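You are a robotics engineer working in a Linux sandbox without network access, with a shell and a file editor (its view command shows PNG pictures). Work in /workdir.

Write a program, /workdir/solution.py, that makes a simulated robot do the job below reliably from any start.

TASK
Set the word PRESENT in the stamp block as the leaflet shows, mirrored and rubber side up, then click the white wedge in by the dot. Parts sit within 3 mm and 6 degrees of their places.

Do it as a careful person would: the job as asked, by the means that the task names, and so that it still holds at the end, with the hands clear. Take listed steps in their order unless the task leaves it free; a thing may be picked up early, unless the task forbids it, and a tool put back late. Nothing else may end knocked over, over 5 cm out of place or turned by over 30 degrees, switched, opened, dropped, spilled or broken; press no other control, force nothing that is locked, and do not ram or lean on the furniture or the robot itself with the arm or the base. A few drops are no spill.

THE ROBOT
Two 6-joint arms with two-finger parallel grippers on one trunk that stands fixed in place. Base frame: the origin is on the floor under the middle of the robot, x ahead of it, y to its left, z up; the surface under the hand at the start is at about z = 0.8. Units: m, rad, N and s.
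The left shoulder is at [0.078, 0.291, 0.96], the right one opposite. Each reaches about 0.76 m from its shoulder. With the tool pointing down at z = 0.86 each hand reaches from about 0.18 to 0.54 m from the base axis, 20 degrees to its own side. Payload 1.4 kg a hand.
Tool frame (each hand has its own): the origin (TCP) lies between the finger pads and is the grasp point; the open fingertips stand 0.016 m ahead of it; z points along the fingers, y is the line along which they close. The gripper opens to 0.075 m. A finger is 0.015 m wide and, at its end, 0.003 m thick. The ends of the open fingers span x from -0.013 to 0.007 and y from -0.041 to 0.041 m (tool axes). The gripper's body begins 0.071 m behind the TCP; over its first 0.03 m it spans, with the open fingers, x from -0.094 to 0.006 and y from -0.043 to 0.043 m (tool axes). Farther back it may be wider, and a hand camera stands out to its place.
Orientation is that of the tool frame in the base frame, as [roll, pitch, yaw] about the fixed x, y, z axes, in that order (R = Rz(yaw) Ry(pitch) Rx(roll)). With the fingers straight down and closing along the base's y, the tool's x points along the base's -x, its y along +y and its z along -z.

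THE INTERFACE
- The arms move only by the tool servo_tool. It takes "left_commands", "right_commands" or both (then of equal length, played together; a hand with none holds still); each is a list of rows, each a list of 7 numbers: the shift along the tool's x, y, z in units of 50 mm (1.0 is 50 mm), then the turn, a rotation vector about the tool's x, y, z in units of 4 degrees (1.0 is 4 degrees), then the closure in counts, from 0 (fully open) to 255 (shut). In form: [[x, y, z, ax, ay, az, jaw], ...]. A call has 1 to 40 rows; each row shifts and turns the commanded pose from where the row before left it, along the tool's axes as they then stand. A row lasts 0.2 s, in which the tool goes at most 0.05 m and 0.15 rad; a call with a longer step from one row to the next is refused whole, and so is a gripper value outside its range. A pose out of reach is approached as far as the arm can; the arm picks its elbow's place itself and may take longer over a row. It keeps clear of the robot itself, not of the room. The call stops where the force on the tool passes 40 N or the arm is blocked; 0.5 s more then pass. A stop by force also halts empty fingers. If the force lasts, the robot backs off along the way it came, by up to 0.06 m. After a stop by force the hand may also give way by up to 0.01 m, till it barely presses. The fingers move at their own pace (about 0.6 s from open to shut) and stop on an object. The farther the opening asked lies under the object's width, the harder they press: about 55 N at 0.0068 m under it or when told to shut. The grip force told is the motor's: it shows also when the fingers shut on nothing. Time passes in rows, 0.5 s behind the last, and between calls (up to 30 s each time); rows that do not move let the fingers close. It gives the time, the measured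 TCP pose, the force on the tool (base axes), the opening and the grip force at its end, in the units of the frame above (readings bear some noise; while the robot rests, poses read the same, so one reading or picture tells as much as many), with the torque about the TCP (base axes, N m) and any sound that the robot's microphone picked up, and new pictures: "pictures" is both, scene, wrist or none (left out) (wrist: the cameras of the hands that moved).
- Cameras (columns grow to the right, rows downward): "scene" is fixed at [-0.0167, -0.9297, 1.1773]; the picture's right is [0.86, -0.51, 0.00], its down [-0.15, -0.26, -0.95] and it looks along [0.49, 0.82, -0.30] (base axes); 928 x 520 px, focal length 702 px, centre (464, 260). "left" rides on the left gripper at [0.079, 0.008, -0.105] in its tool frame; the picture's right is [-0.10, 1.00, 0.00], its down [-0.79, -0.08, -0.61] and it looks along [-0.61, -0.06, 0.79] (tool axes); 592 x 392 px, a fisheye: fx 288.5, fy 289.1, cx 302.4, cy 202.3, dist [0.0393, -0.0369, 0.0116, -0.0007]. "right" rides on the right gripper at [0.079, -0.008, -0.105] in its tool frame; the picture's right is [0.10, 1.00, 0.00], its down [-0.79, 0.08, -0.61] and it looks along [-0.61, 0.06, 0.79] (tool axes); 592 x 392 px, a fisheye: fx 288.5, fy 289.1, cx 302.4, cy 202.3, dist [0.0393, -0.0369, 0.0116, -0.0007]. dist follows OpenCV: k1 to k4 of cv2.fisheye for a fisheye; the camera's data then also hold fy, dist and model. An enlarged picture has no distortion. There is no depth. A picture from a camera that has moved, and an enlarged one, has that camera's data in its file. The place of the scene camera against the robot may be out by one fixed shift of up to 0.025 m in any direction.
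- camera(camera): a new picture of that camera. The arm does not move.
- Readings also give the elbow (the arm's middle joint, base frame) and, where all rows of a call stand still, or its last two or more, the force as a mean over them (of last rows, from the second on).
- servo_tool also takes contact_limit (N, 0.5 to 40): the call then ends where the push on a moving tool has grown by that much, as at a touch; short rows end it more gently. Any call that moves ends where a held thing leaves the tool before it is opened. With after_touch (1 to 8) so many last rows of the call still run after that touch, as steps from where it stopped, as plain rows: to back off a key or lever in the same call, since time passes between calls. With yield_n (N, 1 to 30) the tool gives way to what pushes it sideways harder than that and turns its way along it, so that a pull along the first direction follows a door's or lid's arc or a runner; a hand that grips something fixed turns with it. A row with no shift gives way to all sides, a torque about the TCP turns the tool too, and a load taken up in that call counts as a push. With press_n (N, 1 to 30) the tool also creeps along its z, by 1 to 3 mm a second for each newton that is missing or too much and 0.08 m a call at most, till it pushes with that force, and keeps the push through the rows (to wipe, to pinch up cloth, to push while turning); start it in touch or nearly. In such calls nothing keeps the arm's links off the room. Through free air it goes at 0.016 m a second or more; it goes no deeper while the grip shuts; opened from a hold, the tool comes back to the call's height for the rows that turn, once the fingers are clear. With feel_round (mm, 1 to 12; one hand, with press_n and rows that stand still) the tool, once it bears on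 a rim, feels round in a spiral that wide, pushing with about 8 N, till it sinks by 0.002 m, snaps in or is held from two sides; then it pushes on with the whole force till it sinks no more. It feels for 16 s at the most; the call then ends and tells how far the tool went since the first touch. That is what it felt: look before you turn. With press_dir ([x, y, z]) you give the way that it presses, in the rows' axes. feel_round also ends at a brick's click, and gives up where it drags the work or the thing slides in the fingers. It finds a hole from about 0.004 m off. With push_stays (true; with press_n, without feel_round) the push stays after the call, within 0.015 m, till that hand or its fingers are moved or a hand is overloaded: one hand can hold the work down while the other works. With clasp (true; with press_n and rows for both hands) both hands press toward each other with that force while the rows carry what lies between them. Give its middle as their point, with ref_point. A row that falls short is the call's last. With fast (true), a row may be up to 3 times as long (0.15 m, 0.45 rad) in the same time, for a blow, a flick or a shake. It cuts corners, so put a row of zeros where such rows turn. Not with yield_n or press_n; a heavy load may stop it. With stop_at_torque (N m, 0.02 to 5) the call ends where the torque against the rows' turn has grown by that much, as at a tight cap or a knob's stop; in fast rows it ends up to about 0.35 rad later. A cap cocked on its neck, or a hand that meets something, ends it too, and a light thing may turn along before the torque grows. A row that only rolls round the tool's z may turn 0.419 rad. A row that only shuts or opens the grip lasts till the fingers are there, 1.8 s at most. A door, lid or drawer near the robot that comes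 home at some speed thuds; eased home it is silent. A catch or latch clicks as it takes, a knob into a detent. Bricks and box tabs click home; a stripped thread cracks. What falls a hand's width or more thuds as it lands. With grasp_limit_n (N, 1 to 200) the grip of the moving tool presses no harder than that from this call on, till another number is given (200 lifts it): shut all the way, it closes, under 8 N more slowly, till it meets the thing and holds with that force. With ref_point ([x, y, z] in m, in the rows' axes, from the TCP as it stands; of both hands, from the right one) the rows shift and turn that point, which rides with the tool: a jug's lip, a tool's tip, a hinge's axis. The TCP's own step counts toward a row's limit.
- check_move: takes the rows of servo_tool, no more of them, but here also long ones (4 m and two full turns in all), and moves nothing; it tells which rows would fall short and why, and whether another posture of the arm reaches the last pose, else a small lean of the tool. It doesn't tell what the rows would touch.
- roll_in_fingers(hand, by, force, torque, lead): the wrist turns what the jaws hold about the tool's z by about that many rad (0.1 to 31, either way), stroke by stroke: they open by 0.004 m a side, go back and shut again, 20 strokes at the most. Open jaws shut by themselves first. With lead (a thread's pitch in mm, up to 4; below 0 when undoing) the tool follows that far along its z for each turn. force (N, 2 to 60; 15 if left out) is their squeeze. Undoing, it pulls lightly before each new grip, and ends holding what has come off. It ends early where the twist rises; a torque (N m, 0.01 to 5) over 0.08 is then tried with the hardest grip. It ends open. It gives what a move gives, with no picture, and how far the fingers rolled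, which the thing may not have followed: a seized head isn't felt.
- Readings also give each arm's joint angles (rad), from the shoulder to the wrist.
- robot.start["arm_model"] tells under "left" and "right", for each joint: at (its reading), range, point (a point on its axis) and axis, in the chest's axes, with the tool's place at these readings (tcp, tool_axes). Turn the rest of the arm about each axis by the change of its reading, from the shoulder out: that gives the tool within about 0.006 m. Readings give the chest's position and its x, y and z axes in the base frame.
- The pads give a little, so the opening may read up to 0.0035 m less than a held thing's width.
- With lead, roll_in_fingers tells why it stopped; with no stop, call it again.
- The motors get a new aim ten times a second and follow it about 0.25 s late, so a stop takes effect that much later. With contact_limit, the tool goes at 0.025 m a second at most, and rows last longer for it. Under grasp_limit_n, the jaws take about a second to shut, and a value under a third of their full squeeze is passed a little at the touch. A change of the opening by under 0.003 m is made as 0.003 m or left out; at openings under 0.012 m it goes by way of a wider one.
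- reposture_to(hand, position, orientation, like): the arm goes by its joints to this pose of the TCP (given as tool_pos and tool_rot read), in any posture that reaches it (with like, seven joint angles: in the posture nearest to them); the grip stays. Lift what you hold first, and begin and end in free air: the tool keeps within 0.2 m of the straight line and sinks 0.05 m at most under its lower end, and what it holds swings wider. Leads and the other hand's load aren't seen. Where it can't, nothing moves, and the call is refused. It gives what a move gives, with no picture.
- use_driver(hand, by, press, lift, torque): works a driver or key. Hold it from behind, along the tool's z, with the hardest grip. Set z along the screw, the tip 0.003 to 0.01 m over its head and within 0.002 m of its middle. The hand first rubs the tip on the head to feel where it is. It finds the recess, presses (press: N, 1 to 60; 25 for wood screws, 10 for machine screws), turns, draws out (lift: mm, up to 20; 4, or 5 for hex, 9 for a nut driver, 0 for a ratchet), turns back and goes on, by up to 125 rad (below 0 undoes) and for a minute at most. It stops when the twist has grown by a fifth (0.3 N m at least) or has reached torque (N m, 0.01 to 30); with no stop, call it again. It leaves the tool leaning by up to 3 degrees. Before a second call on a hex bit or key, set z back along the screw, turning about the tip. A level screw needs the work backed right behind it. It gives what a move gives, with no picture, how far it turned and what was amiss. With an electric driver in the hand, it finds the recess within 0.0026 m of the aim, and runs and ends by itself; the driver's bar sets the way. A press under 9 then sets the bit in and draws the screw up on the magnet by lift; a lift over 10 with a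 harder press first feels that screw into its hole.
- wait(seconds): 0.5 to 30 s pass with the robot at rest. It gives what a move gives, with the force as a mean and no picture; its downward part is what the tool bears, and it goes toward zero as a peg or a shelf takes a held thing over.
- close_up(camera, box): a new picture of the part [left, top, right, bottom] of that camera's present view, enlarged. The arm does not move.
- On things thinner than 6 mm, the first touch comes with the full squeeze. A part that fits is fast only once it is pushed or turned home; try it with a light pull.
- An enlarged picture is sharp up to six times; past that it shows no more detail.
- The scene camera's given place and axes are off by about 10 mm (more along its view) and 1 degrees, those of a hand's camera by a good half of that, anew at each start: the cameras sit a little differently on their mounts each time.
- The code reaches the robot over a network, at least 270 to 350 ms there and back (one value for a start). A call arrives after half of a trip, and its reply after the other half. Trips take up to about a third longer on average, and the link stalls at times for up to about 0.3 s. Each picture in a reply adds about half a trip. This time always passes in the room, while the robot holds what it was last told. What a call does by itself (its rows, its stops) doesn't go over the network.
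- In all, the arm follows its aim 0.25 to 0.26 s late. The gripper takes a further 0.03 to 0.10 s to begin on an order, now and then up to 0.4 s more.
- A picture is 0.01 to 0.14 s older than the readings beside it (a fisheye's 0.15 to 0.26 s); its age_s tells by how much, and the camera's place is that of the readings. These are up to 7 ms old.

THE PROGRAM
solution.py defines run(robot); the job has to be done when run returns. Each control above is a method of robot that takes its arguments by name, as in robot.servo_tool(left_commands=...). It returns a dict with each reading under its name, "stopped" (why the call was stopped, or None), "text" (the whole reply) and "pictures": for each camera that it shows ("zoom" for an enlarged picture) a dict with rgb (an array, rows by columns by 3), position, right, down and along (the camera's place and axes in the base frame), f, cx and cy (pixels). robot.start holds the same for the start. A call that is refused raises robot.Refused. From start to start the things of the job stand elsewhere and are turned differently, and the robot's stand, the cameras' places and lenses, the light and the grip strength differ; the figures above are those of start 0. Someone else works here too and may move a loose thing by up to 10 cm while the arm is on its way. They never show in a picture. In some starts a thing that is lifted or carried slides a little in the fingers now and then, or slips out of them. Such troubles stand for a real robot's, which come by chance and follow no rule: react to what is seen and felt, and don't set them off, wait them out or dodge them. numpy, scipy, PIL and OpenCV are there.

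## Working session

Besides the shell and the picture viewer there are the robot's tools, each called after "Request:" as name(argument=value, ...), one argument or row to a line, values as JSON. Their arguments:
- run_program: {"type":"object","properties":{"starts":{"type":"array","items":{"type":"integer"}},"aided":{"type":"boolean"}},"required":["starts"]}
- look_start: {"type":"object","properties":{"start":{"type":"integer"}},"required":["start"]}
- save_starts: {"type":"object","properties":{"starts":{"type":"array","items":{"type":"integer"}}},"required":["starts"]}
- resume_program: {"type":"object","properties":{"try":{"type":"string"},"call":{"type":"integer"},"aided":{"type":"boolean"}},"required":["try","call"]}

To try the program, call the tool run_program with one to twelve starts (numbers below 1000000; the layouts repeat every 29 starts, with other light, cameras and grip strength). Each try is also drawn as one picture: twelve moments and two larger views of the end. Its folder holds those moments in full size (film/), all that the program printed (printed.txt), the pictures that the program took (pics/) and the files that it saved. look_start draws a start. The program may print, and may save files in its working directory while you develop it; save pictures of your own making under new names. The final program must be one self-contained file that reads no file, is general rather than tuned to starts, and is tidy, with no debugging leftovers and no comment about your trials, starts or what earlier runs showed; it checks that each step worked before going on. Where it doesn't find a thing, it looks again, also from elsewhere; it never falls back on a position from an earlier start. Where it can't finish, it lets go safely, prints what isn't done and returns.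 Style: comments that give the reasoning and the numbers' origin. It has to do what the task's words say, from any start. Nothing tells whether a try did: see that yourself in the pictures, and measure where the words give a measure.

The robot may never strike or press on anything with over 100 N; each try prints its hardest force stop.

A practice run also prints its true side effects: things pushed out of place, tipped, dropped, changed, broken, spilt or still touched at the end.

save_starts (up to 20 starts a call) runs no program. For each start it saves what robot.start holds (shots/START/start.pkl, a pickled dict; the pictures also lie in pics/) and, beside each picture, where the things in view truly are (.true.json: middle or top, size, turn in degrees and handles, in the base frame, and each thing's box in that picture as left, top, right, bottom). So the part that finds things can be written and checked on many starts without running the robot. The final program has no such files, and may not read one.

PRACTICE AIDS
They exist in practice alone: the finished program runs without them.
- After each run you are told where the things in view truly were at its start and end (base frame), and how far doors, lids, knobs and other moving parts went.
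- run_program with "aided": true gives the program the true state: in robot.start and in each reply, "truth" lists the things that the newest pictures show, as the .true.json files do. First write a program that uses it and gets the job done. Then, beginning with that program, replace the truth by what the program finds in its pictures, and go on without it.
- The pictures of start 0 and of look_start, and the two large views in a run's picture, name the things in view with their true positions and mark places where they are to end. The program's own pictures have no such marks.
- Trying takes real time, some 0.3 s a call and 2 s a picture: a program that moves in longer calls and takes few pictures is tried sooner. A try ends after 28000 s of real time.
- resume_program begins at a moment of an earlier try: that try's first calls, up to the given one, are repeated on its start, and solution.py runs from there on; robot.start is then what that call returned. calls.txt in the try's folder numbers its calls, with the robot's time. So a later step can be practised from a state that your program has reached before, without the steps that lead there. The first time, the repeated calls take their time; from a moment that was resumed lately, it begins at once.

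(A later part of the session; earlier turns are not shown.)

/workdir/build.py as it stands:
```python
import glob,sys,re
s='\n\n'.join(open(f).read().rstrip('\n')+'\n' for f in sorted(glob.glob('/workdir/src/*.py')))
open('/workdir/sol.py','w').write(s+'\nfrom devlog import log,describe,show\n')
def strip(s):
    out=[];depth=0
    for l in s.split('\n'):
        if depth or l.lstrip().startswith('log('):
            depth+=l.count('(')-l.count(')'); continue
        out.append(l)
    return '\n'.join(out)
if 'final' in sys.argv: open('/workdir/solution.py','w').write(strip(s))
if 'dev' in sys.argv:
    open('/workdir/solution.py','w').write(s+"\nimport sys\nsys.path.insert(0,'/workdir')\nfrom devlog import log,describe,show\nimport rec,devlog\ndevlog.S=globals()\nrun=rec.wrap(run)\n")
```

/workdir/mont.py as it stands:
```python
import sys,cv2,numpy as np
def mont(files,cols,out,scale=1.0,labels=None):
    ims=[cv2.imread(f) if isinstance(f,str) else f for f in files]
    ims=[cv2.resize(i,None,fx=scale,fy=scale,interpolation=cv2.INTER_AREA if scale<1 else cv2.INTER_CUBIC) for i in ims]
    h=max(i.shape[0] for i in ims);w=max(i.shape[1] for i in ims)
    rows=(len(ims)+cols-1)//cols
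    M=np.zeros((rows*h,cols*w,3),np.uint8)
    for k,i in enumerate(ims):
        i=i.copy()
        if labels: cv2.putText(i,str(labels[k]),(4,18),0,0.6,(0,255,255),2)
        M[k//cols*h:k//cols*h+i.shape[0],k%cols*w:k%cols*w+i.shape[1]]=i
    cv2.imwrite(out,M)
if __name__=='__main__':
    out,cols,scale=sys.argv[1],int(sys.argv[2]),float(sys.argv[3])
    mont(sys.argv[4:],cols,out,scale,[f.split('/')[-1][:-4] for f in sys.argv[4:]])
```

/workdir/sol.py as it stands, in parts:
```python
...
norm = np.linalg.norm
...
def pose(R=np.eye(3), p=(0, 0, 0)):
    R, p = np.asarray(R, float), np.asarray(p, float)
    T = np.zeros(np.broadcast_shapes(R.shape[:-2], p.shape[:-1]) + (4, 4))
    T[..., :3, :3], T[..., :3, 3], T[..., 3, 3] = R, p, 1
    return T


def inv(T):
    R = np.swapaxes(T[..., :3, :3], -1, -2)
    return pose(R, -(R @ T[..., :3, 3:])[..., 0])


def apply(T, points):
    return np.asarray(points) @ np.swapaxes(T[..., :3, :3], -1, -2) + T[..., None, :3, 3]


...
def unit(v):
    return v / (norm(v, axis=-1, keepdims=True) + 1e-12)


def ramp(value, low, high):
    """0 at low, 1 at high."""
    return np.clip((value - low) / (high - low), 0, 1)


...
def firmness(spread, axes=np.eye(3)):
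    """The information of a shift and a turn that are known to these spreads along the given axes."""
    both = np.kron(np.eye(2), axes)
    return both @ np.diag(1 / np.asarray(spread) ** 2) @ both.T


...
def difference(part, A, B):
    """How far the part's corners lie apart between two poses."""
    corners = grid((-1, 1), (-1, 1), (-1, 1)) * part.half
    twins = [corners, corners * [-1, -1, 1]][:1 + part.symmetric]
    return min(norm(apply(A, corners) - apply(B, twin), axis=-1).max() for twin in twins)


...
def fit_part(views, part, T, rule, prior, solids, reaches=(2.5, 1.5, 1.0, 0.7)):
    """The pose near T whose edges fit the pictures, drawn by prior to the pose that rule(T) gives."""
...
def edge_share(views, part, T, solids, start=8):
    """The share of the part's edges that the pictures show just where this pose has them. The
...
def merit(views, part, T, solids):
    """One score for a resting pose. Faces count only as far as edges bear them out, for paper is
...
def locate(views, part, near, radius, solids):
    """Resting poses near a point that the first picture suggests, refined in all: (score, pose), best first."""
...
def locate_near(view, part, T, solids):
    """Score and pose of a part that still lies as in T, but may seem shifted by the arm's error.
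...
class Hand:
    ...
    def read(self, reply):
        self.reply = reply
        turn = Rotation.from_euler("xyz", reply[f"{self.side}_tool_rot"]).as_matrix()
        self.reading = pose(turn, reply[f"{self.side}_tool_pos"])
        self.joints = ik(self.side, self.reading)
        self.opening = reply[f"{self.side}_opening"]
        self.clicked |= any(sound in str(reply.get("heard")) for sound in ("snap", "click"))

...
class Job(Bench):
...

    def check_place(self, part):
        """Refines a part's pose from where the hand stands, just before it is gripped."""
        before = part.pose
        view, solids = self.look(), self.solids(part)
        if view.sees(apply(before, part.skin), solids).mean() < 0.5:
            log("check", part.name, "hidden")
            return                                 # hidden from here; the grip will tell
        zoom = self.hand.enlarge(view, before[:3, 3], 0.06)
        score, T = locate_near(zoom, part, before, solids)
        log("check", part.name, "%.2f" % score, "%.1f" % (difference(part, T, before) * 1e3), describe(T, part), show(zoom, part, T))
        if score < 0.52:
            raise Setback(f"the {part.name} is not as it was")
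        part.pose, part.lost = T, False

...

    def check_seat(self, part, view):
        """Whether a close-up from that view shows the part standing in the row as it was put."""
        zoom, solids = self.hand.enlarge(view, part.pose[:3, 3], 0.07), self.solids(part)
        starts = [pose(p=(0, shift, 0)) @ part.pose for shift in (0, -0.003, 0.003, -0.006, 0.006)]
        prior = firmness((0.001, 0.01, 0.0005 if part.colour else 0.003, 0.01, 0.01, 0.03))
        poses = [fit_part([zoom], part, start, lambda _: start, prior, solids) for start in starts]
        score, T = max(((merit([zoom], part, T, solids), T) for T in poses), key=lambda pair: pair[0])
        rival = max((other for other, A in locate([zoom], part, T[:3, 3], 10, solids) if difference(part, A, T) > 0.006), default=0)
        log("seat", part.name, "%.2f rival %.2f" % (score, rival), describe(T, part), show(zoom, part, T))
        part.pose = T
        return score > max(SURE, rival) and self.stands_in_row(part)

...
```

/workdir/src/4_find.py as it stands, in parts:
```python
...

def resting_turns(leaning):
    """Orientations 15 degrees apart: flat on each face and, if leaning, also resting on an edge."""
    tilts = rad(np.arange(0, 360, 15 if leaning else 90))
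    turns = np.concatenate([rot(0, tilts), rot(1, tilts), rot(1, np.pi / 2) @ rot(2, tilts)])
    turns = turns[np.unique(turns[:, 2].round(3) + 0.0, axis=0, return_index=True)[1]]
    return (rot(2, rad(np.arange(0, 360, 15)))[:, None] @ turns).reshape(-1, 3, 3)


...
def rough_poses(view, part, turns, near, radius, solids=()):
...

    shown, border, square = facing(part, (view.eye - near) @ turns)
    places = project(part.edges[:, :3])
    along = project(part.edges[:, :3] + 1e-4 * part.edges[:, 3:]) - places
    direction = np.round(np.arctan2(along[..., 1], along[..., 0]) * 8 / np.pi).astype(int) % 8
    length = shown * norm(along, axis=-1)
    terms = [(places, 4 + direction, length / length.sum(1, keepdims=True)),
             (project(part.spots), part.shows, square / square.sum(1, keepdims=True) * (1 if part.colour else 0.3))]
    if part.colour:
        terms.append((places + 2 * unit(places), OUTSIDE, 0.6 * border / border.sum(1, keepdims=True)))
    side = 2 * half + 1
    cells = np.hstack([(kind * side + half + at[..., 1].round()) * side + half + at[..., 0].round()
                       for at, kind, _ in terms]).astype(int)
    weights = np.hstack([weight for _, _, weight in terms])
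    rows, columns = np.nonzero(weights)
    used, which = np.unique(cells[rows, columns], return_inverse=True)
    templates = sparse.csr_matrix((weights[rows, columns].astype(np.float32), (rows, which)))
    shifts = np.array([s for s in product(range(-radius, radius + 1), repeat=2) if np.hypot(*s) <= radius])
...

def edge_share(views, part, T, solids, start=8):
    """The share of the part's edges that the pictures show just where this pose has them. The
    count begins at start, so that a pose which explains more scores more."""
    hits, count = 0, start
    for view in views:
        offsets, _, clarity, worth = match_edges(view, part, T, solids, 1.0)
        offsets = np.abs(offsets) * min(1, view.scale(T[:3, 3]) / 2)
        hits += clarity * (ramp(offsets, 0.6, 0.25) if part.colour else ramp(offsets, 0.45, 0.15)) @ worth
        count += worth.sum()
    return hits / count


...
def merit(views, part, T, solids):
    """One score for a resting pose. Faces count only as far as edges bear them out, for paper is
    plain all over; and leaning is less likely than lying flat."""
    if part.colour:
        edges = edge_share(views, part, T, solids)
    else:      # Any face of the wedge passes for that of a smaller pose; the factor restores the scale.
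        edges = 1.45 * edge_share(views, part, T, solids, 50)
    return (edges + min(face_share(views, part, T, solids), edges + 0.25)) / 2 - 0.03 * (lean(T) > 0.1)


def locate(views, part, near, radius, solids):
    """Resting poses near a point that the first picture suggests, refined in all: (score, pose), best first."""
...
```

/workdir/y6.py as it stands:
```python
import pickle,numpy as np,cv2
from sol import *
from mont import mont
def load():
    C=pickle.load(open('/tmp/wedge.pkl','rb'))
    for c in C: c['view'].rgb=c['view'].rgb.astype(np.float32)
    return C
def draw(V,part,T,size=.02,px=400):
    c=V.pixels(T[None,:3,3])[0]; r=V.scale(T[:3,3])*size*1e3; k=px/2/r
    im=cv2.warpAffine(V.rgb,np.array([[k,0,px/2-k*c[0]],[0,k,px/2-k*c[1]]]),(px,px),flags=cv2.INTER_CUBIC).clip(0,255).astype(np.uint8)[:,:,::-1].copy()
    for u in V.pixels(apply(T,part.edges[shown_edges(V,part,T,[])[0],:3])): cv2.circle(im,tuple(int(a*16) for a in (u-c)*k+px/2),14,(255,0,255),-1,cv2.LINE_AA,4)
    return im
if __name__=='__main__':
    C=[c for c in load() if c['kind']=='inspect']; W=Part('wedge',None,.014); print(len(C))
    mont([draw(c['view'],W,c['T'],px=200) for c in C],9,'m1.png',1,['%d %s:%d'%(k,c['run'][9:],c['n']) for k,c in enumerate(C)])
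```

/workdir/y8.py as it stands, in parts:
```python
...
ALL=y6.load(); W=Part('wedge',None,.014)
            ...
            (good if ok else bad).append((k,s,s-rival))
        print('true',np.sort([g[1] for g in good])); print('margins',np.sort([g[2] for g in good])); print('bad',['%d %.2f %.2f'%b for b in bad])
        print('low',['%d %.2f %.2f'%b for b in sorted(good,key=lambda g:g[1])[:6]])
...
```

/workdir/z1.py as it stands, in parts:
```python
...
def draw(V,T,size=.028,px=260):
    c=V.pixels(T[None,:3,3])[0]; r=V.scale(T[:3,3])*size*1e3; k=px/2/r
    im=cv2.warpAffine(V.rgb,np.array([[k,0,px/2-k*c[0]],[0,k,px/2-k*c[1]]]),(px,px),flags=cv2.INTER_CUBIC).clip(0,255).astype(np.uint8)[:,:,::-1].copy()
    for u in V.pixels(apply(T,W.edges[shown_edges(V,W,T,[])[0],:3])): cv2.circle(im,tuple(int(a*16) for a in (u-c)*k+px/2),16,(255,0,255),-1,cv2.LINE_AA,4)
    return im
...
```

```bash
cd /workdir && cat > z5.py <<'E'
from y8 import *
ims=[];labs=[]
for c in ALL:
    if c['kind']=='check_seat':
        V=c['view']; S=c['solids']; part=W
        starts = [pose(p=(0, shift, 0)) @ c['prior'] for shift in (0, -0.003, 0.003, -0.006, 0.006)]
        prior = firmness((0.001, 0.01, 0.003, 0.01, 0.01, 0.03))
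        poses = [fit_part([V], part, start, lambda _: start, prior, S) for start in starts]
        score, T = max(((merit([V], part, T, S), T) for T in poses), key=lambda pair: pair[0])
        rival,A = max(((other,A) for other, A in locate([V], part, T[:3, 3], 10, S) if difference(part, A, T) > 0.006), key=lambda p:p[0])
        print('seat',c['run'],c['n'],'%.2f %.2f'%(score,rival),(T[:3,3]-c['truth']['c'])*1e3,'%.2f %.2f'%(edge_share([V],W,T,S),edge_share([V],W,A,S)))
        ims+=[y6.draw(V,W,T,px=220),y6.draw(V,W,A,px=220)]
for c in ALL:
    if c['kind']=='check_place':
        s,T=locate_near(c['view'],W,c['prior'],c['solids']); print('%s:%d %.2f %.1f'%(c['run'][9:],c['n'],s,norm(T[:3,3]-c['truth']['c'])*1e3),end=' | ')
mont(ims,8,'m1.png',1)
E
python3 z5.py; cat /tmp/u5.txt
```

```text
seat 011_start14 424 0.61 0.57 [0.7  0.   1.14] 0.82 0.72
seat 011_start14 435 0.44 0.45 [-0.5  -0.45  0.52] 0.56 0.49
seat 011_start14 455 0.48 0.45 [-0.59 -0.46  0.25] 0.65 0.54
seat 011_start2 710 0.69 0.57 [-1.1   0.4   0.38] 0.82 0.58
seat 011_start2 719 0.53 0.47 [-0.31  0.2   0.84] 0.80 0.75
seat 011_start20 602 0.61 0.58 [-0.01 -1.27  1.31] 0.75 0.61
seat 011_start20 612 0.54 0.44 [0.15 0.14 1.19] 0.76 0.43
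seat 011_start25 540 0.66 0.53 [-0.24 -0.98  0.91] 0.81 0.70
seat 011_start25 551 0.46 0.41 [-0.19  1.54  1.27] 0.61 0.60
seat 011_start8 358 0.68 0.63 [-0.44 -0.54  0.74] 0.82 0.66
seat 011_start8 367 0.56 0.50 [-0.25  0.95  2.01] 0.70 0.55
seat 010_start5 804 0.71 0.63 [-0.35  0.89  0.47] 0.80 0.68
seat 010_start5 823 0.41 0.41 [-0.1   0.87  1.27] 0.62 0.66
14:295 0.70 2.1 | 14:299 0.72 2.3 | 14:318 0.80 0.8 | 14:322 0.71 0.5 | 14:341 0.71 1.4 | 14:345 0.66 0.9 | 14:377 0.82 1.1 | 14:381 0.77 1.3 | 14:402 0.80 1.0 | 14:406 0.70 0.9 | 18:389 0.22 14.5 | 2:400 0.65 1.1 | 2:404 0.59 1.2 | 2:421 0.68 1.6 | 2:425 0.72 1.3 | 2:441 0.74 0.5 | 2:445 0.68 1.0 | 2:461 0.80 0.9 | 2:465 0.70 0.8 | 2:481 0.80 0.5 | 2:485 0.70 0.6 | 2:501 0.80 0.9 | 2:505 0.70 1.3 | 2:521 0.80 1.3 | 2:525 0.78 1.8 | 2:541 0.80 0.7 | 2:545 0.70 0.8 | 2:562 0.81 1.8 | 2:566 0.79 2.3 | 2:582 0.80 0.8 | 2:586 0.69 1.0 | 2:602 0.81 0.9 | 2:606 0.79 1.8 | 2:622 0.82 1.4 | 2:626 0.82 2.0 | 2:644 0.81 1.1 | 2:648 0.70 1.2 | 2:664 0.81 1.1 | 2:668 0.79 1.6 | 2:688 0.80 1.0 | 2:692 0.70 1.1 | 20:442 0.39 1.0 | 20:462 0.78 0.6 | 20:466 0.72 0.6 | 20:482 0.71 0.9 | 20:486 0.63 1.5 | 20:505 0.76 1.1 | 20:509 0.71 0.8 | 20:534 0.68 2.4 | 20:538 0.67 3.1 | 20:554 0.80 0.8 | 20:558 0.68 1.0 | 20:580 0.75 0.8 | 20:584 0.72 1.0 | 25:362 0.58 0.7 | 25:366 0.54 0.5 | 25:386 0.52 1.7 | 25:390 0.58 1.6 | 25:410 0.75 0.3 | 25:414 0.71 0.6 | 25:430 0.74 0.5 | 25:434 0.65 0.8 | 25:456 0.47 6.4 | 25:460 0.46 6.3 | 25:476 0.77 1.3 | 25:480 0.72 1.4 | 25:496 0.71 1.2 | 25:500 0.63 1.4 | 25:518 0.77 0.6 | 25:522 0.74 1.0 | 8:313 0.56 0.9 | 8:317 0.61 1.6 | 8:336 0.83 0.6 | 8:340 0.70 0.9 | 5:756 0.64 0.9 | 5:760 0.62 0.7 | 5:778 0.50 2.2 | 5:782 0.67 1.9 | 0 [0.505 0.04 ] N 2.3 /r+14>+35l+14>+14 | S 5.0 r-15>-14l+55>-35l+20>+20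 | E 2.9 l+15>+15l+20>+20 | w 1.3 r+49>-40 11s
1 [ 0.505 -0.06 ] N 0.7 /r+19>+19 | w 4.1 r+49>-35r+49>-40 8s
2 [ 0.505 -0.06 ] N 6.1 r[2]-35>-30l+54>-35r-24>-25 | w 5.8 r+49>-40r+55>-35 13s
3 [0.505 0.09 ] N 2.1 ~r+15>+15l-15>-15 | E 3.6 l-24>+55l+14>+14 | S 6.1 r[1]+45>+45r-35>+55l+15>+15 | w 6.9 l[1]+35>+35r-35>+55l+19>+19 16s
4 [ 0.455 -0.06 ] w 1.1 r[-2]+49>-40 10s
5 [ 0.455 -0.11 ] w 3.9 r+24>+24r+55>-35 13s
```

View /workdir/m1.png

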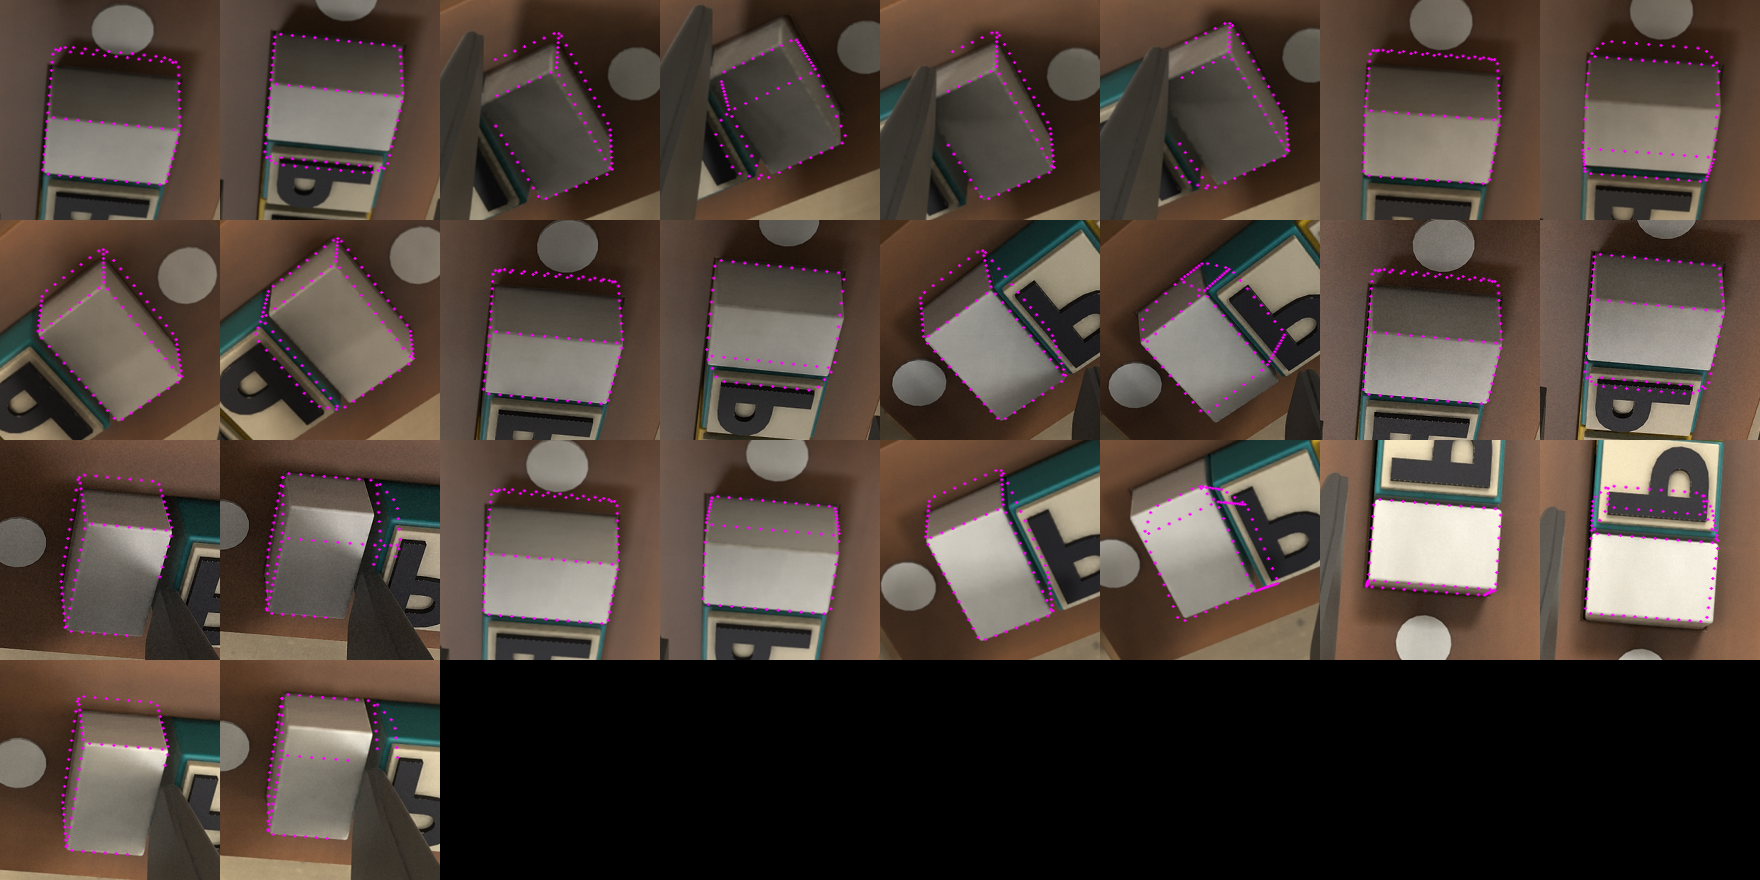

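```bash
cd /workdir && python3 - <<'E'
s=open('src/4_find.py').read()
s=s.replace('''def edge_share(views, part, T, solids, start=8):
    """The share of the part's edges that the pictures show just where this pose has them. The
    count begins at start, so that a pose which explains more scores more."""
    hits, count = 0, start
''','''def edge_share(views, part, T, solids):
    """The share of the part's edges that the pictures show just where this pose has them."""
    hits, count = 0, 8                             # so that a few edge points alone prove little
''')
old=s[s.index("    if part.colour:\n        edges = edge_share"):s.index("    return (edges + min(face_share")]
new='''    edges = edge_share(views, part, T, solids)
    if not part.colour:
        # One face of the wedge passes for all of it seen head-on, so a pose counts the more, the
        # more faces it turns to the camera.
        square = [unit(apply(inv(T), [view.eye])[0]) for view in views]
        edges *= F0 + F1 * np.mean(ramp(np.abs(square), 0.08, F2).sum(1) - 3)
'''
s=s.replace(old,new)
s=s.replace("def resting_turns","import os; F0, F1, F2 = eval(os.environ.get('F', '0.9, 0.12, 0.25'))\ndef resting_turns",1)
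open('src/4_find.py','w').write(s)
E
python3 build.py; for F in "0.9,0.12,0.25" "0.9,0.06,0.25" "0.92,0.12,0.4"; do F=$F python3 y8.py i; done; python3 z5.py
```

```text
false [0.25 0.29 0.31 0.33 0.33 0.33 0.33 0.34 0.34 0.34 0.34 0.34 0.34 0.35 0.35 0.35 0.36 0.36 0.36 0.36 0.37 0.37 0.37 0.38 0.38 0.38 0.39 0.39 0.39 0.4  0.4  0.41 0.41 0.48]
true [0.56 0.57 0.57 0.58 0.58 0.59 0.59 0.59 0.6  0.6  0.6  0.6  0.6  0.6  0.6  0.6  0.61 0.61 0.61 0.62 0.62 0.62 0.62 0.62 0.63 0.63 0.64 0.65 0.65 0.65 0.65 0.66 0.66 0.66 0.66 0.66 0.67 0.67 0.67
 0.67 0.68 0.68 0.68 0.68 0.68 0.69 0.69 0.69 0.69 0.7  0.7  0.7  0.7  0.71 0.71 0.71 0.71 0.71 0.71 0.71 0.71 0.72 0.72 0.73 0.74 0.75 0.75 0.77]
margins [0.   0.   0.01 0.01 0.01 0.03 0.03 0.04 0.04 0.04 0.04 0.04 0.05 0.05 0.05 0.05 0.05 0.05 0.05 0.06 0.07 0.07 0.07 0.07 0.07 0.08 0.08 0.08 0.09 0.09 0.09 0.09 0.09 0.09 0.1  0.11 0.11 0.11 0.11
 0.12 0.12 0.12 0.12 0.12 0.13 0.13 0.13 0.14 0.14 0.14 0.14 0.15 0.15 0.16 0.16 0.16 0.16 0.16 0.16 0.18 0.19 0.2  0.21 0.21 0.21 0.23 0.24 0.27]
bad ['5 0.62 0.01', '36 0.53 0.02', '66 0.64 0.06']
low ['41 0.56 0.09', '8 0.57 0.07', '87 0.57 0.09', '45 0.58 0.13', '67 0.58 0.01', '96 0.59 0.09']
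false [0.26 0.29 0.32 0.33 0.34 0.34 0.34 0.34 0.34 0.34 0.35 0.35 0.35 0.35 0.36 0.36 0.36 0.36 0.37 0.37 0.38 0.38 0.38 0.39 0.4  0.4  0.4  0.4  0.41 0.42 0.42 0.42 0.42 0.5 ]
true [0.56 0.57 0.58 0.58 0.58 0.59 0.6  0.6  0.6  0.6  0.61 0.61 0.61 0.61 0.62 0.62 0.62 0.62 0.63 0.63 0.63 0.64 0.64 0.64 0.64 0.66 0.66 0.66 0.66 0.66 0.67 0.67 0.67 0.67 0.67 0.67 0.68 0.68 0.68
 0.68 0.69 0.7  0.7  0.7  0.71 0.71 0.71 0.71 0.71 0.71 0.71 0.71 0.72 0.72 0.72 0.72 0.72 0.72 0.72 0.73 0.74 0.74 0.74 0.74 0.75 0.78 0.79]
margins [0.   0.   0.01 0.01 0.02 0.02 0.03 0.03 0.03 0.04 0.04 0.04 0.04 0.05 0.05 0.05 0.06 0.06 0.06 0.06 0.06 0.06 0.06 0.07 0.07 0.08 0.08 0.08 0.08 0.09 0.09 0.09 0.09 0.1  0.1  0.1  0.11 0.11 0.11
 0.11 0.12 0.12 0.12 0.13 0.13 0.13 0.14 0.14 0.14 0.14 0.14 0.14 0.15 0.16 0.16 0.16 0.16 0.16 0.18 0.19 0.2  0.2  0.21 0.21 0.23 0.25 0.27]
bad ['5 0.64 0.01', '36 0.55 0.02', '37 0.64 0.02', '66 0.64 0.06']
low ['41 0.56 0.09', '8 0.57 0.06', '87 0.58 0.06', '45 0.58 0.13', '67 0.58 0.01', '28 0.59 0.03']
false [0.25 0.28 0.3  0.33 0.33 0.33 0.34 0.34 0.34 0.34 0.34 0.34 0.34 0.35 0.35 0.35 0.35 0.35 0.36 0.36 0.36 0.37 0.37 0.37 0.38 0.38 0.38 0.39 0.39 0.4  0.4  0.4  0.41 0.49]
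true [0.55 0.56 0.56 0.56 0.58 0.58 0.59 0.59 0.59 0.6  0.6  0.6  0.6  0.6  0.6  0.6  0.61 0.61 0.62 0.62 0.62 0.62 0.63 0.63 0.63 0.64 0.64 0.64 0.64 0.65 0.65 0.65 0.65 0.66 0.66 0.66 0.67 0.67 0.67
 0.67 0.68 0.68 0.68 0.68 0.68 0.68 0.68 0.68 0.69 0.69 0.69 0.69 0.69 0.7  0.7  0.7  0.7  0.71 0.71 0.71 0.71 0.72 0.72 0.72 0.76 0.77]
margins [0.01 0.01 0.02 0.02 0.02 0.02 0.03 0.03 0.04 0.04 0.04 0.05 0.05 0.05 0.06 0.06 0.06 0.06 0.06 0.06 0.07 0.07 0.07 0.07 0.07 0.08 0.08 0.09 0.09 0.09 0.09 0.09 0.1  0.1  0.11 0.11 0.11 0.12 0.12
 0.12 0.12 0.12 0.13 0.13 0.13 0.13 0.14 0.14 0.14 0.15 0.15 0.15 0.15 0.15 0.16 0.16 0.16 0.18 0.2  0.2  0.21 0.21 0.21 0.23 0.24 0.27]
bad ['5 0.63 0.01', '36 0.52 0.01', '37 0.60 0.01', '44 0.60 0.00', '66 0.65 0.06']
low ['87 0.55 0.06', '67 0.56 0.02', '41 0.56 0.09', '8 0.56 0.07', '28 0.58 0.04', '45 0.58 0.13']
seat 011_start14 424 0.59 0.52 [0.7  0.   1.14] 0.82 0.72
seat 011_start14 435 0.48 0.46 [-0.5  -0.45  0.52] 0.56 0.50
seat 011_start14 455 0.54 0.49 [-0.59 -0.46  0.25] 0.65 0.54
seat 011_start2 710 0.67 0.55 [-1.1   0.4   0.38] 0.82 0.58
seat 011_start2 719 0.56 0.54 [-0.31  0.2   0.84] 0.80 0.75
seat 011_start20 602 0.59 0.51 [-0.01 -1.27  1.31] 0.75 0.70
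seat 011_start20 612 0.57 0.43 [0.15 0.14 1.19] 0.76 0.43
seat 011_start25 540 0.64 0.49 [-0.24 -0.98  0.91] 0.81 0.70
seat 011_start25 551 0.47 0.42 [-0.19  1.54  1.27] 0.61 0.60
seat 011_start8 358 0.66 0.59 [-0.44 -0.54  0.74] 0.82 0.66
seat 011_start8 367 0.58 0.49 [-0.25  0.95  2.01] 0.70 0.55
seat 010_start5 804 0.64 0.62 [-0.35  0.89  0.47] 0.80 0.68
seat 010_start5 823 0.43 0.45 [-0.1   0.87  1.27] 0.62 0.66
14:295 0.65 2.1 | 14:299 0.67 2.3 | 14:318 0.74 0.8 | 14:322 0.65 0.5 | 14:341 0.65 1.4 | 14:345 0.59 0.9 | 14:377 0.76 1.1 | 14:381 0.70 1.3 | 14:402 0.74 1.0 | 14:406 0.63 0.9 | 18:389 0.21 14.5 | 2:400 0.57 1.1 | 2:404 0.53 1.2 | 2:421 0.62 1.6 | 2:425 0.64 1.3 | 2:441 0.69 0.5 | 2:445 0.62 1.0 | 2:461 0.74 0.9 | 2:465 0.64 0.8 | 2:481 0.74 0.5 | 2:485 0.63 0.6 | 2:501 0.74 0.9 | 2:505 0.63 1.3 | 2:521 0.75 1.3 | 2:525 0.73 1.8 | 2:541 0.74 0.7 | 2:545 0.63 0.8 | 2:562 0.75 1.8 | 2:566 0.74 2.3 | 2:582 0.74 0.8 | 2:586 0.62 1.0 | 2:602 0.76 0.9 | 2:606 0.74 1.8 | 2:622 0.76 1.4 | 2:626 0.75 2.0 | 2:644 0.75 1.1 | 2:648 0.63 1.2 | 2:664 0.75 1.1 | 2:668 0.73 1.6 | 2:688 0.74 1.0 | 2:692 0.64 1.1 | 20:442 0.40 1.0 | 20:462 0.72 0.6 | 20:466 0.67 0.6 | 20:482 0.65 0.9 | 20:486 0.58 1.5 | 20:505 0.71 1.1 | 20:509 0.65 0.8 | 20:534 0.59 2.4 | 20:538 0.61 3.1 | 20:554 0.74 0.8 | 20:558 0.62 1.0 | 20:580 0.69 0.8 | 20:584 0.66 1.0 | 25:362 0.52 0.7 | 25:366 0.47 0.5 | 25:386 0.50 1.7 | 25:390 0.54 1.6 | 25:410 0.71 0.3 | 25:414 0.65 0.6 | 25:430 0.68 0.5 | 25:434 0.59 0.8 | 25:456 0.43 6.4 | 25:460 0.42 6.3 | 25:476 0.71 1.3 | 25:480 0.65 1.4 | 25:496 0.65 1.2 | 25:500 0.57 1.4 | 25:518 0.71 0.6 | 25:522 0.68 1.0 | 8:313 0.53 0.9 | 8:317 0.59 1.6 | 8:336 0.77 0.6 | 8:340 0.63 0.9 | 5:756 0.57 0.9 | 5:760 0.57 0.7 | 5:778 0.47 2.2 | 5:782 0.61 1.9 | 
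```

```bash
cd /workdir && python3 - <<'E'
s=open('src/4_find.py').read()
s=s.replace("import os; F0, F1, F2 = eval(os.environ.get('F', '0.9, 0.12, 0.25'))\n","")
s=s.replace('''        square = [unit(apply(inv(T), [view.eye])[0]) for view in views]
        edges *= F0 + F1 * np.mean(ramp(np.abs(square), 0.08, F2).sum(1) - 3)
''','''        sights = unit(apply(inv(T), [view.eye for view in views]))
        edges *= 0.6 + 0.4 * ramp(np.abs(sights), 0.08, 0.25).mean()
''')
open('src/4_find.py','w').write(s)
E
python3 build.py; grep -h "\] check [A-Z]" runs/011_*/log.txt | awk '{print $5}' | sort -n | head -30 | tr '\n' ' '; grep -B1 "not as it was" runs/011_*/log.txt | grep check | cut -c1-170; python3 gp.py 4 1 14:186 20:100 25:56 20:442 18:380 18:385 18:389 18:424; cat gp.py; cat /tmp/u5.txt
```

```text
0.13 0.18 0.47 0.54 0.54 0.60 0.62 0.65 0.67 0.67 0.67 0.69 0.69 0.70 0.71 0.72 0.72 0.72 0.72 0.72 0.73 0.73 0.73 0.73 0.74 0.74 0.74 0.74 0.74 0.75 runs/011_start14/log.txt-[186 311] check E 0.13 4.0 (37.3 248.5 -18.7) yaw 119 tilt 0 ERR [-25.7 -66.5   2.3] dyaw 5 ttilt 0 
runs/011_start18/log.txt-[389 648] check wedge 0.48 4.9 (80.0 -92.8 -4.3) yaw -179 tilt 93 ERR [10.   7.2 12.7] dyaw -164 ttilt 90 
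runs/011_start20/log.txt-[100 193] check N 0.18 7.3 (-103.7 -126.4 -9.9) yaw -149 tilt 91 ERR [-85.7  37.6   3.1] dyaw -6 ttilt 90 
runs/011_start25/log.txt-[56 95] check N 0.47 2.0 (39.9 -253.9 -18.2) yaw 11 tilt 72 ERR [-0.1 -2.9  4.8] dyaw -89 ttilt 90 
# gp.py cols scale run:call ... -> m1.png
import rec,sys,cv2,numpy as np
from mont import mont
ims=[];C={}
for a in sys.argv[3:]:
    d,k=a.split(':'); d=d if 'start' in d else sorted(__import__('glob').glob('runs/*_start'+d))[-1][5:]
    if d not in C: C={d:rec.load('runs/'+d)}
    p=list(rec.decode(C[d][int(k)][2])['pictures'].values())[0]; ims.append(np.ascontiguousarray(p['rgb'][:,:,::-1]))
mont(ims,int(sys.argv[1]),'m1.png',float(sys.argv[2]),sys.argv[3:])
0 [0.505 0.04 ] N 2.3 /r+14>+35l+14>+14 | S 5.0 r-15>-14l+55>-35l+20>+20 | E 2.9 l+15>+15l+20>+20 | w 1.3 r+49>-40 11s
1 [ 0.505 -0.06 ] N 0.7 /r+19>+19 | w 4.1 r+49>-35r+49>-40 8s
2 [ 0.505 -0.06 ] N 6.1 r[2]-35>-30l+54>-35r-24>-25 | w 5.8 r+49>-40r+55>-35 13s
3 [0.505 0.09 ] N 2.1 ~r+15>+15l-15>-15 | E 3.6 l-24>+55l+14>+14 | S 6.1 r[1]+45>+45r-35>+55l+15>+15 | w 6.9 l[1]+35>+35r-35>+55l+19>+19 16s
4 [ 0.455 -0.06 ] w 1.1 r[-2]+49>-40 10s
5 [ 0.455 -0.11 ] w 3.9 r+24>+24r+55>-35 13s
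6 [ 0.555 -0.06 ] w 3.6 r+20>+20r+55>-35 11s
7 [ 0.555 -0.11 ] T 2.2 r+0>+0/r-20>-20 | N 2.7 /r[1]-20>-20r+55>-35 | S 3.1 r+49>-40r-15>-15 | w 3.6 r+30>-4r+55>-35 13s
8 [ 0.455 -0.01 ] N 2.1 /r+15>+15r+15>+15 | S 5.4 r+15>+14r-35>+55l+15>+15 | w 4.9 l+50>-39r+50>-40 24s
9 [0.505 0.04 ] w 3.9 r+20>+20r+50>-40 21s
10 [ 0.505 -0.01 ] S 5.2 r-25>-24l+55>-35r-35>-35 | w 1.0 r+49>-40 24s
11 [ 0.505 -0.01 ] E 3.1 r+15>+15r-29>-29 | w 3.7 r+30>+30r+50>-40 25s
12 [0.455 0.09 ] R 3.4 l-24>+55l+15>+15 | w 5.8 l+25>+25l-35>+55l+15>+14 25s
13 [ 0.455 -0.06 ] N 0.1 /r+14>+14 | w 5.7 r+15>+14r-35>+55r-19>-19 21s
14 [0.455 0.09 ] w 3.2 l+49>-40l+15>+15 19s
15 [0.455 0.09 ] N 3.4 r+40>-40l-14>-14 | S 2.1 /l+15>+15l+14>+14 | w 0.3 r+14>+14 21s
16 [ 0.505 -0.11 ] w 1.0 r+49>-40 10s
17 [ 0.505 -0.06 ] N 2.8 ~r+19>+40r-35>-35 | w 5.2 r+14>+40r+49>-40 15s
18 [0.505 0.04 ] N 5.2 rD+20>+19l+14>+14 | S 2.7 /r-24>-24l+20>+20 | E 2.9 l+9>+9l+19>+20 | R 3.2 l+15>+15l+24>+25 | w 4.2 l+40>+40r+54>-35 12s
```

View /workdir/m1.png

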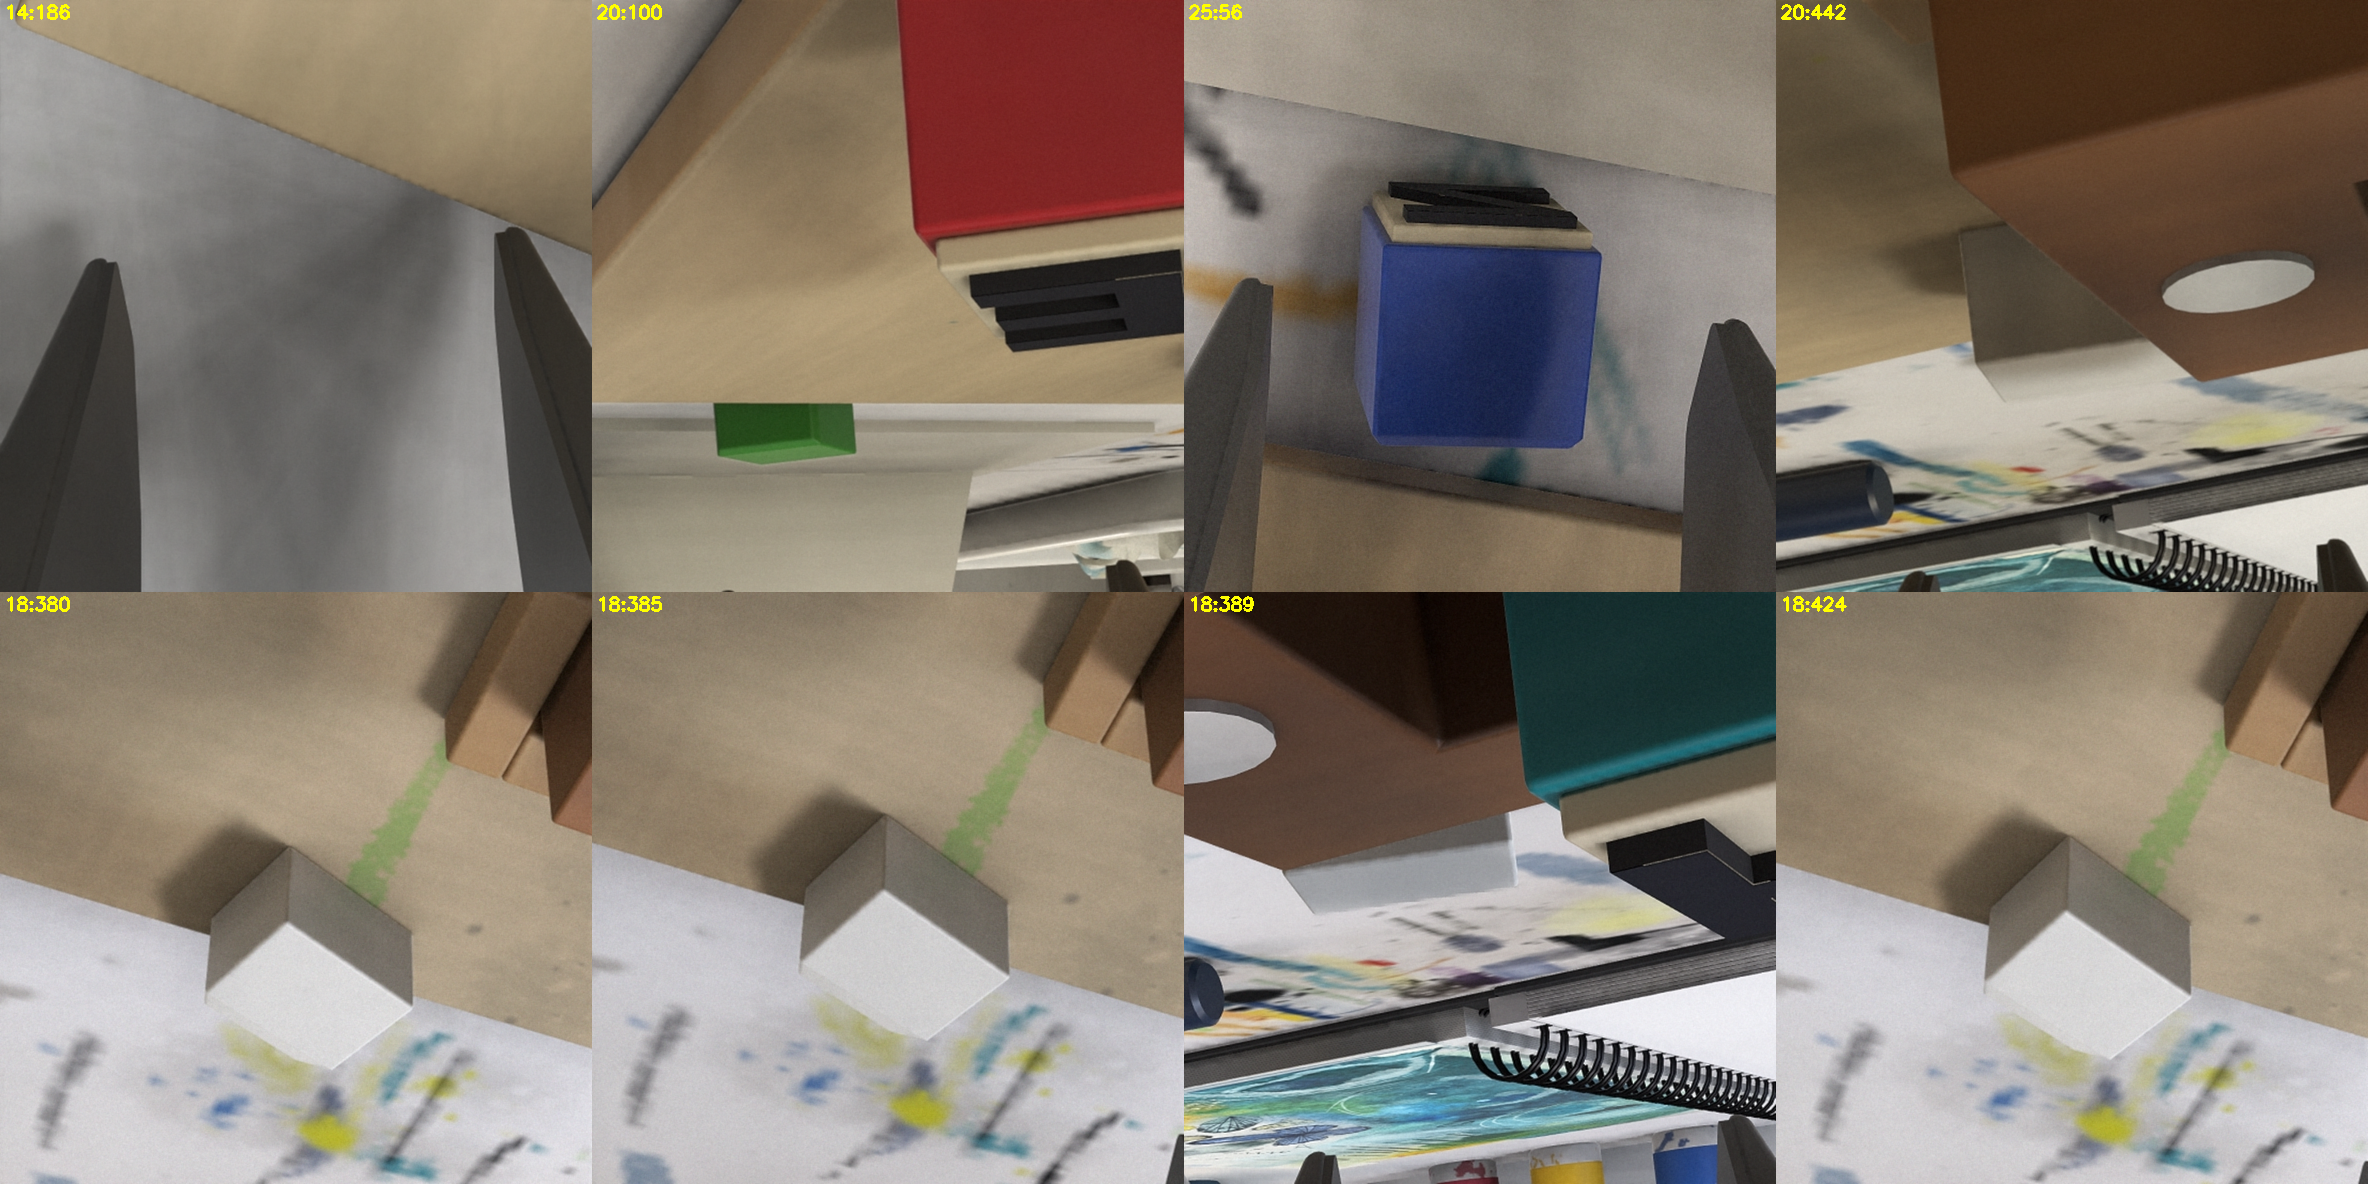

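```bash
cd /workdir && awk '{n=substr($1,2)+0} n>=362&&n<=390' runs/011_start18/log.txt | grep -v -e follow -e settle | cut -c1-170; echo; grep -v -e follow -e settle runs/011_start1/log.txt | cut -c1-150 | grep -e " N" -e SETB | head -40; python3 gp.py 4 0.8 18:379 18:384 18:388 18:366
```

```text
[362 589]   place left share 0.94  [ 0.4 -2.3 -0.3 -0.1  1.7  2.8]
[363 589] inspect R left 0.77 rival 0.68 (0.5 -27.2 2.8) yaw -90 tilt 0 ERR [ 1.5 -0.2  0.8] dyaw -0 ttilt 0 
[366 601]   place right share 0.83  [-1.3  0.6 -0.5 -5.1  1.1 -1.3]
[367 601] inspect wedge right 0.76 rival 0.73 (69.2 -98.2 -9.6) yaw 162 tilt 20 ERR [-0.8  1.8  7.4] dyaw 177 ttilt 90 
[369 607]   place right share 0.95  [ 0.1  1.2 -1.4 -1.4 -1.2 -2. ]
[370 607] inspect wedge right 0.75 rival 0.64 (70.7 -99.3 -16.5) yaw -170 tilt 90 ERR [0.7 0.7 0.5] dyaw -155 ttilt 90 
[370 607] SETBACK no grasp reaches the wedge
[374 617]   place right share 0.97 rough [-5.5 -0.8  0.3 -1.9 -0.4  4. ]
[375 617] inspect wedge right 0.68 rival 0.62 (70.6 -98.9 -16.8) yaw 161 tilt 90 ERR [0.6 1.1 0.2] dyaw 176 ttilt 90 
[375 617] SETBACK no grasp reaches the wedge
[379 626]   place right share 0.97 rough [ 7.5 -2.   2.4  3.  12.7 -0.9]
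[380 626] inspect wedge right 0.76 rival 0.70 (76.5 -96.5 -11.4) yaw -14 tilt 93 ERR [6.5 3.5 5.6] dyaw 1 ttilt 90 
[380 626] SETBACK no grasp reaches the wedge
[384 634]   place right share 0.96  [ 1.7  2.1  0.9  1.4  5.7 -1.6]
[385 634] inspect wedge right 0.77 rival 0.66 (78.6 -95.2 -8.1) yaw 180 tilt 93 ERR [8.6 4.8 8.9] dyaw -165 ttilt 90 
[385 634] plan wedge 4.41 left [0. 1. 0.] tilt 53 [-0.252 -0.619 30.   ]
[388 648]   place left share 0.79  [-1.1 -1.5 -0.4  2.5 -1.2 -1.4]
[389 648] check wedge 0.48 4.9 (80.0 -92.8 -4.3) yaw -179 tilt 93 ERR [10.   7.2 12.7] dyaw -164 ttilt 90 
[389 648] SETBACK the wedge is not as it was

[21 46]   adopt N 0.54 (73.3 -216.5 -10.6) yaw -115 tilt 3 ERR [0.3 0.5 1.4] dyaw 1 ttilt 0
[52 90] inspect N right 0.80 rival 0.80 (70.3 -221.1 -10.3) yaw 65 tilt 12 ERR [-2.7 -3.1  1.7] dyaw -179 ttilt 0 
[55 95] inspect N right 0.51 rival 0.49 (72.5 -217.5 -12.0) yaw -116 tilt 0 ERR [-0.5  0.5  0. ] dyaw -0 ttilt 0 
[58 103] inspect N right 0.47 rival 0.44 (73.7 -218.9 -12.0) yaw -116 tilt 0 ERR [ 0.7 -0.9 -0. ] dyaw -0 ttilt 0 
[158 291] SETBACK the N was not found
[257 482] SETBACK the N was not found
[357 674] SETBACK the N was not found
[456 865] SETBACK the N was not found
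[555 1056] SETBACK the N was not found
[654 1245] SETBACK the N was not found
    if NOW[1]>LIMIT[0]: raise RuntimeError('dev time limit')
```

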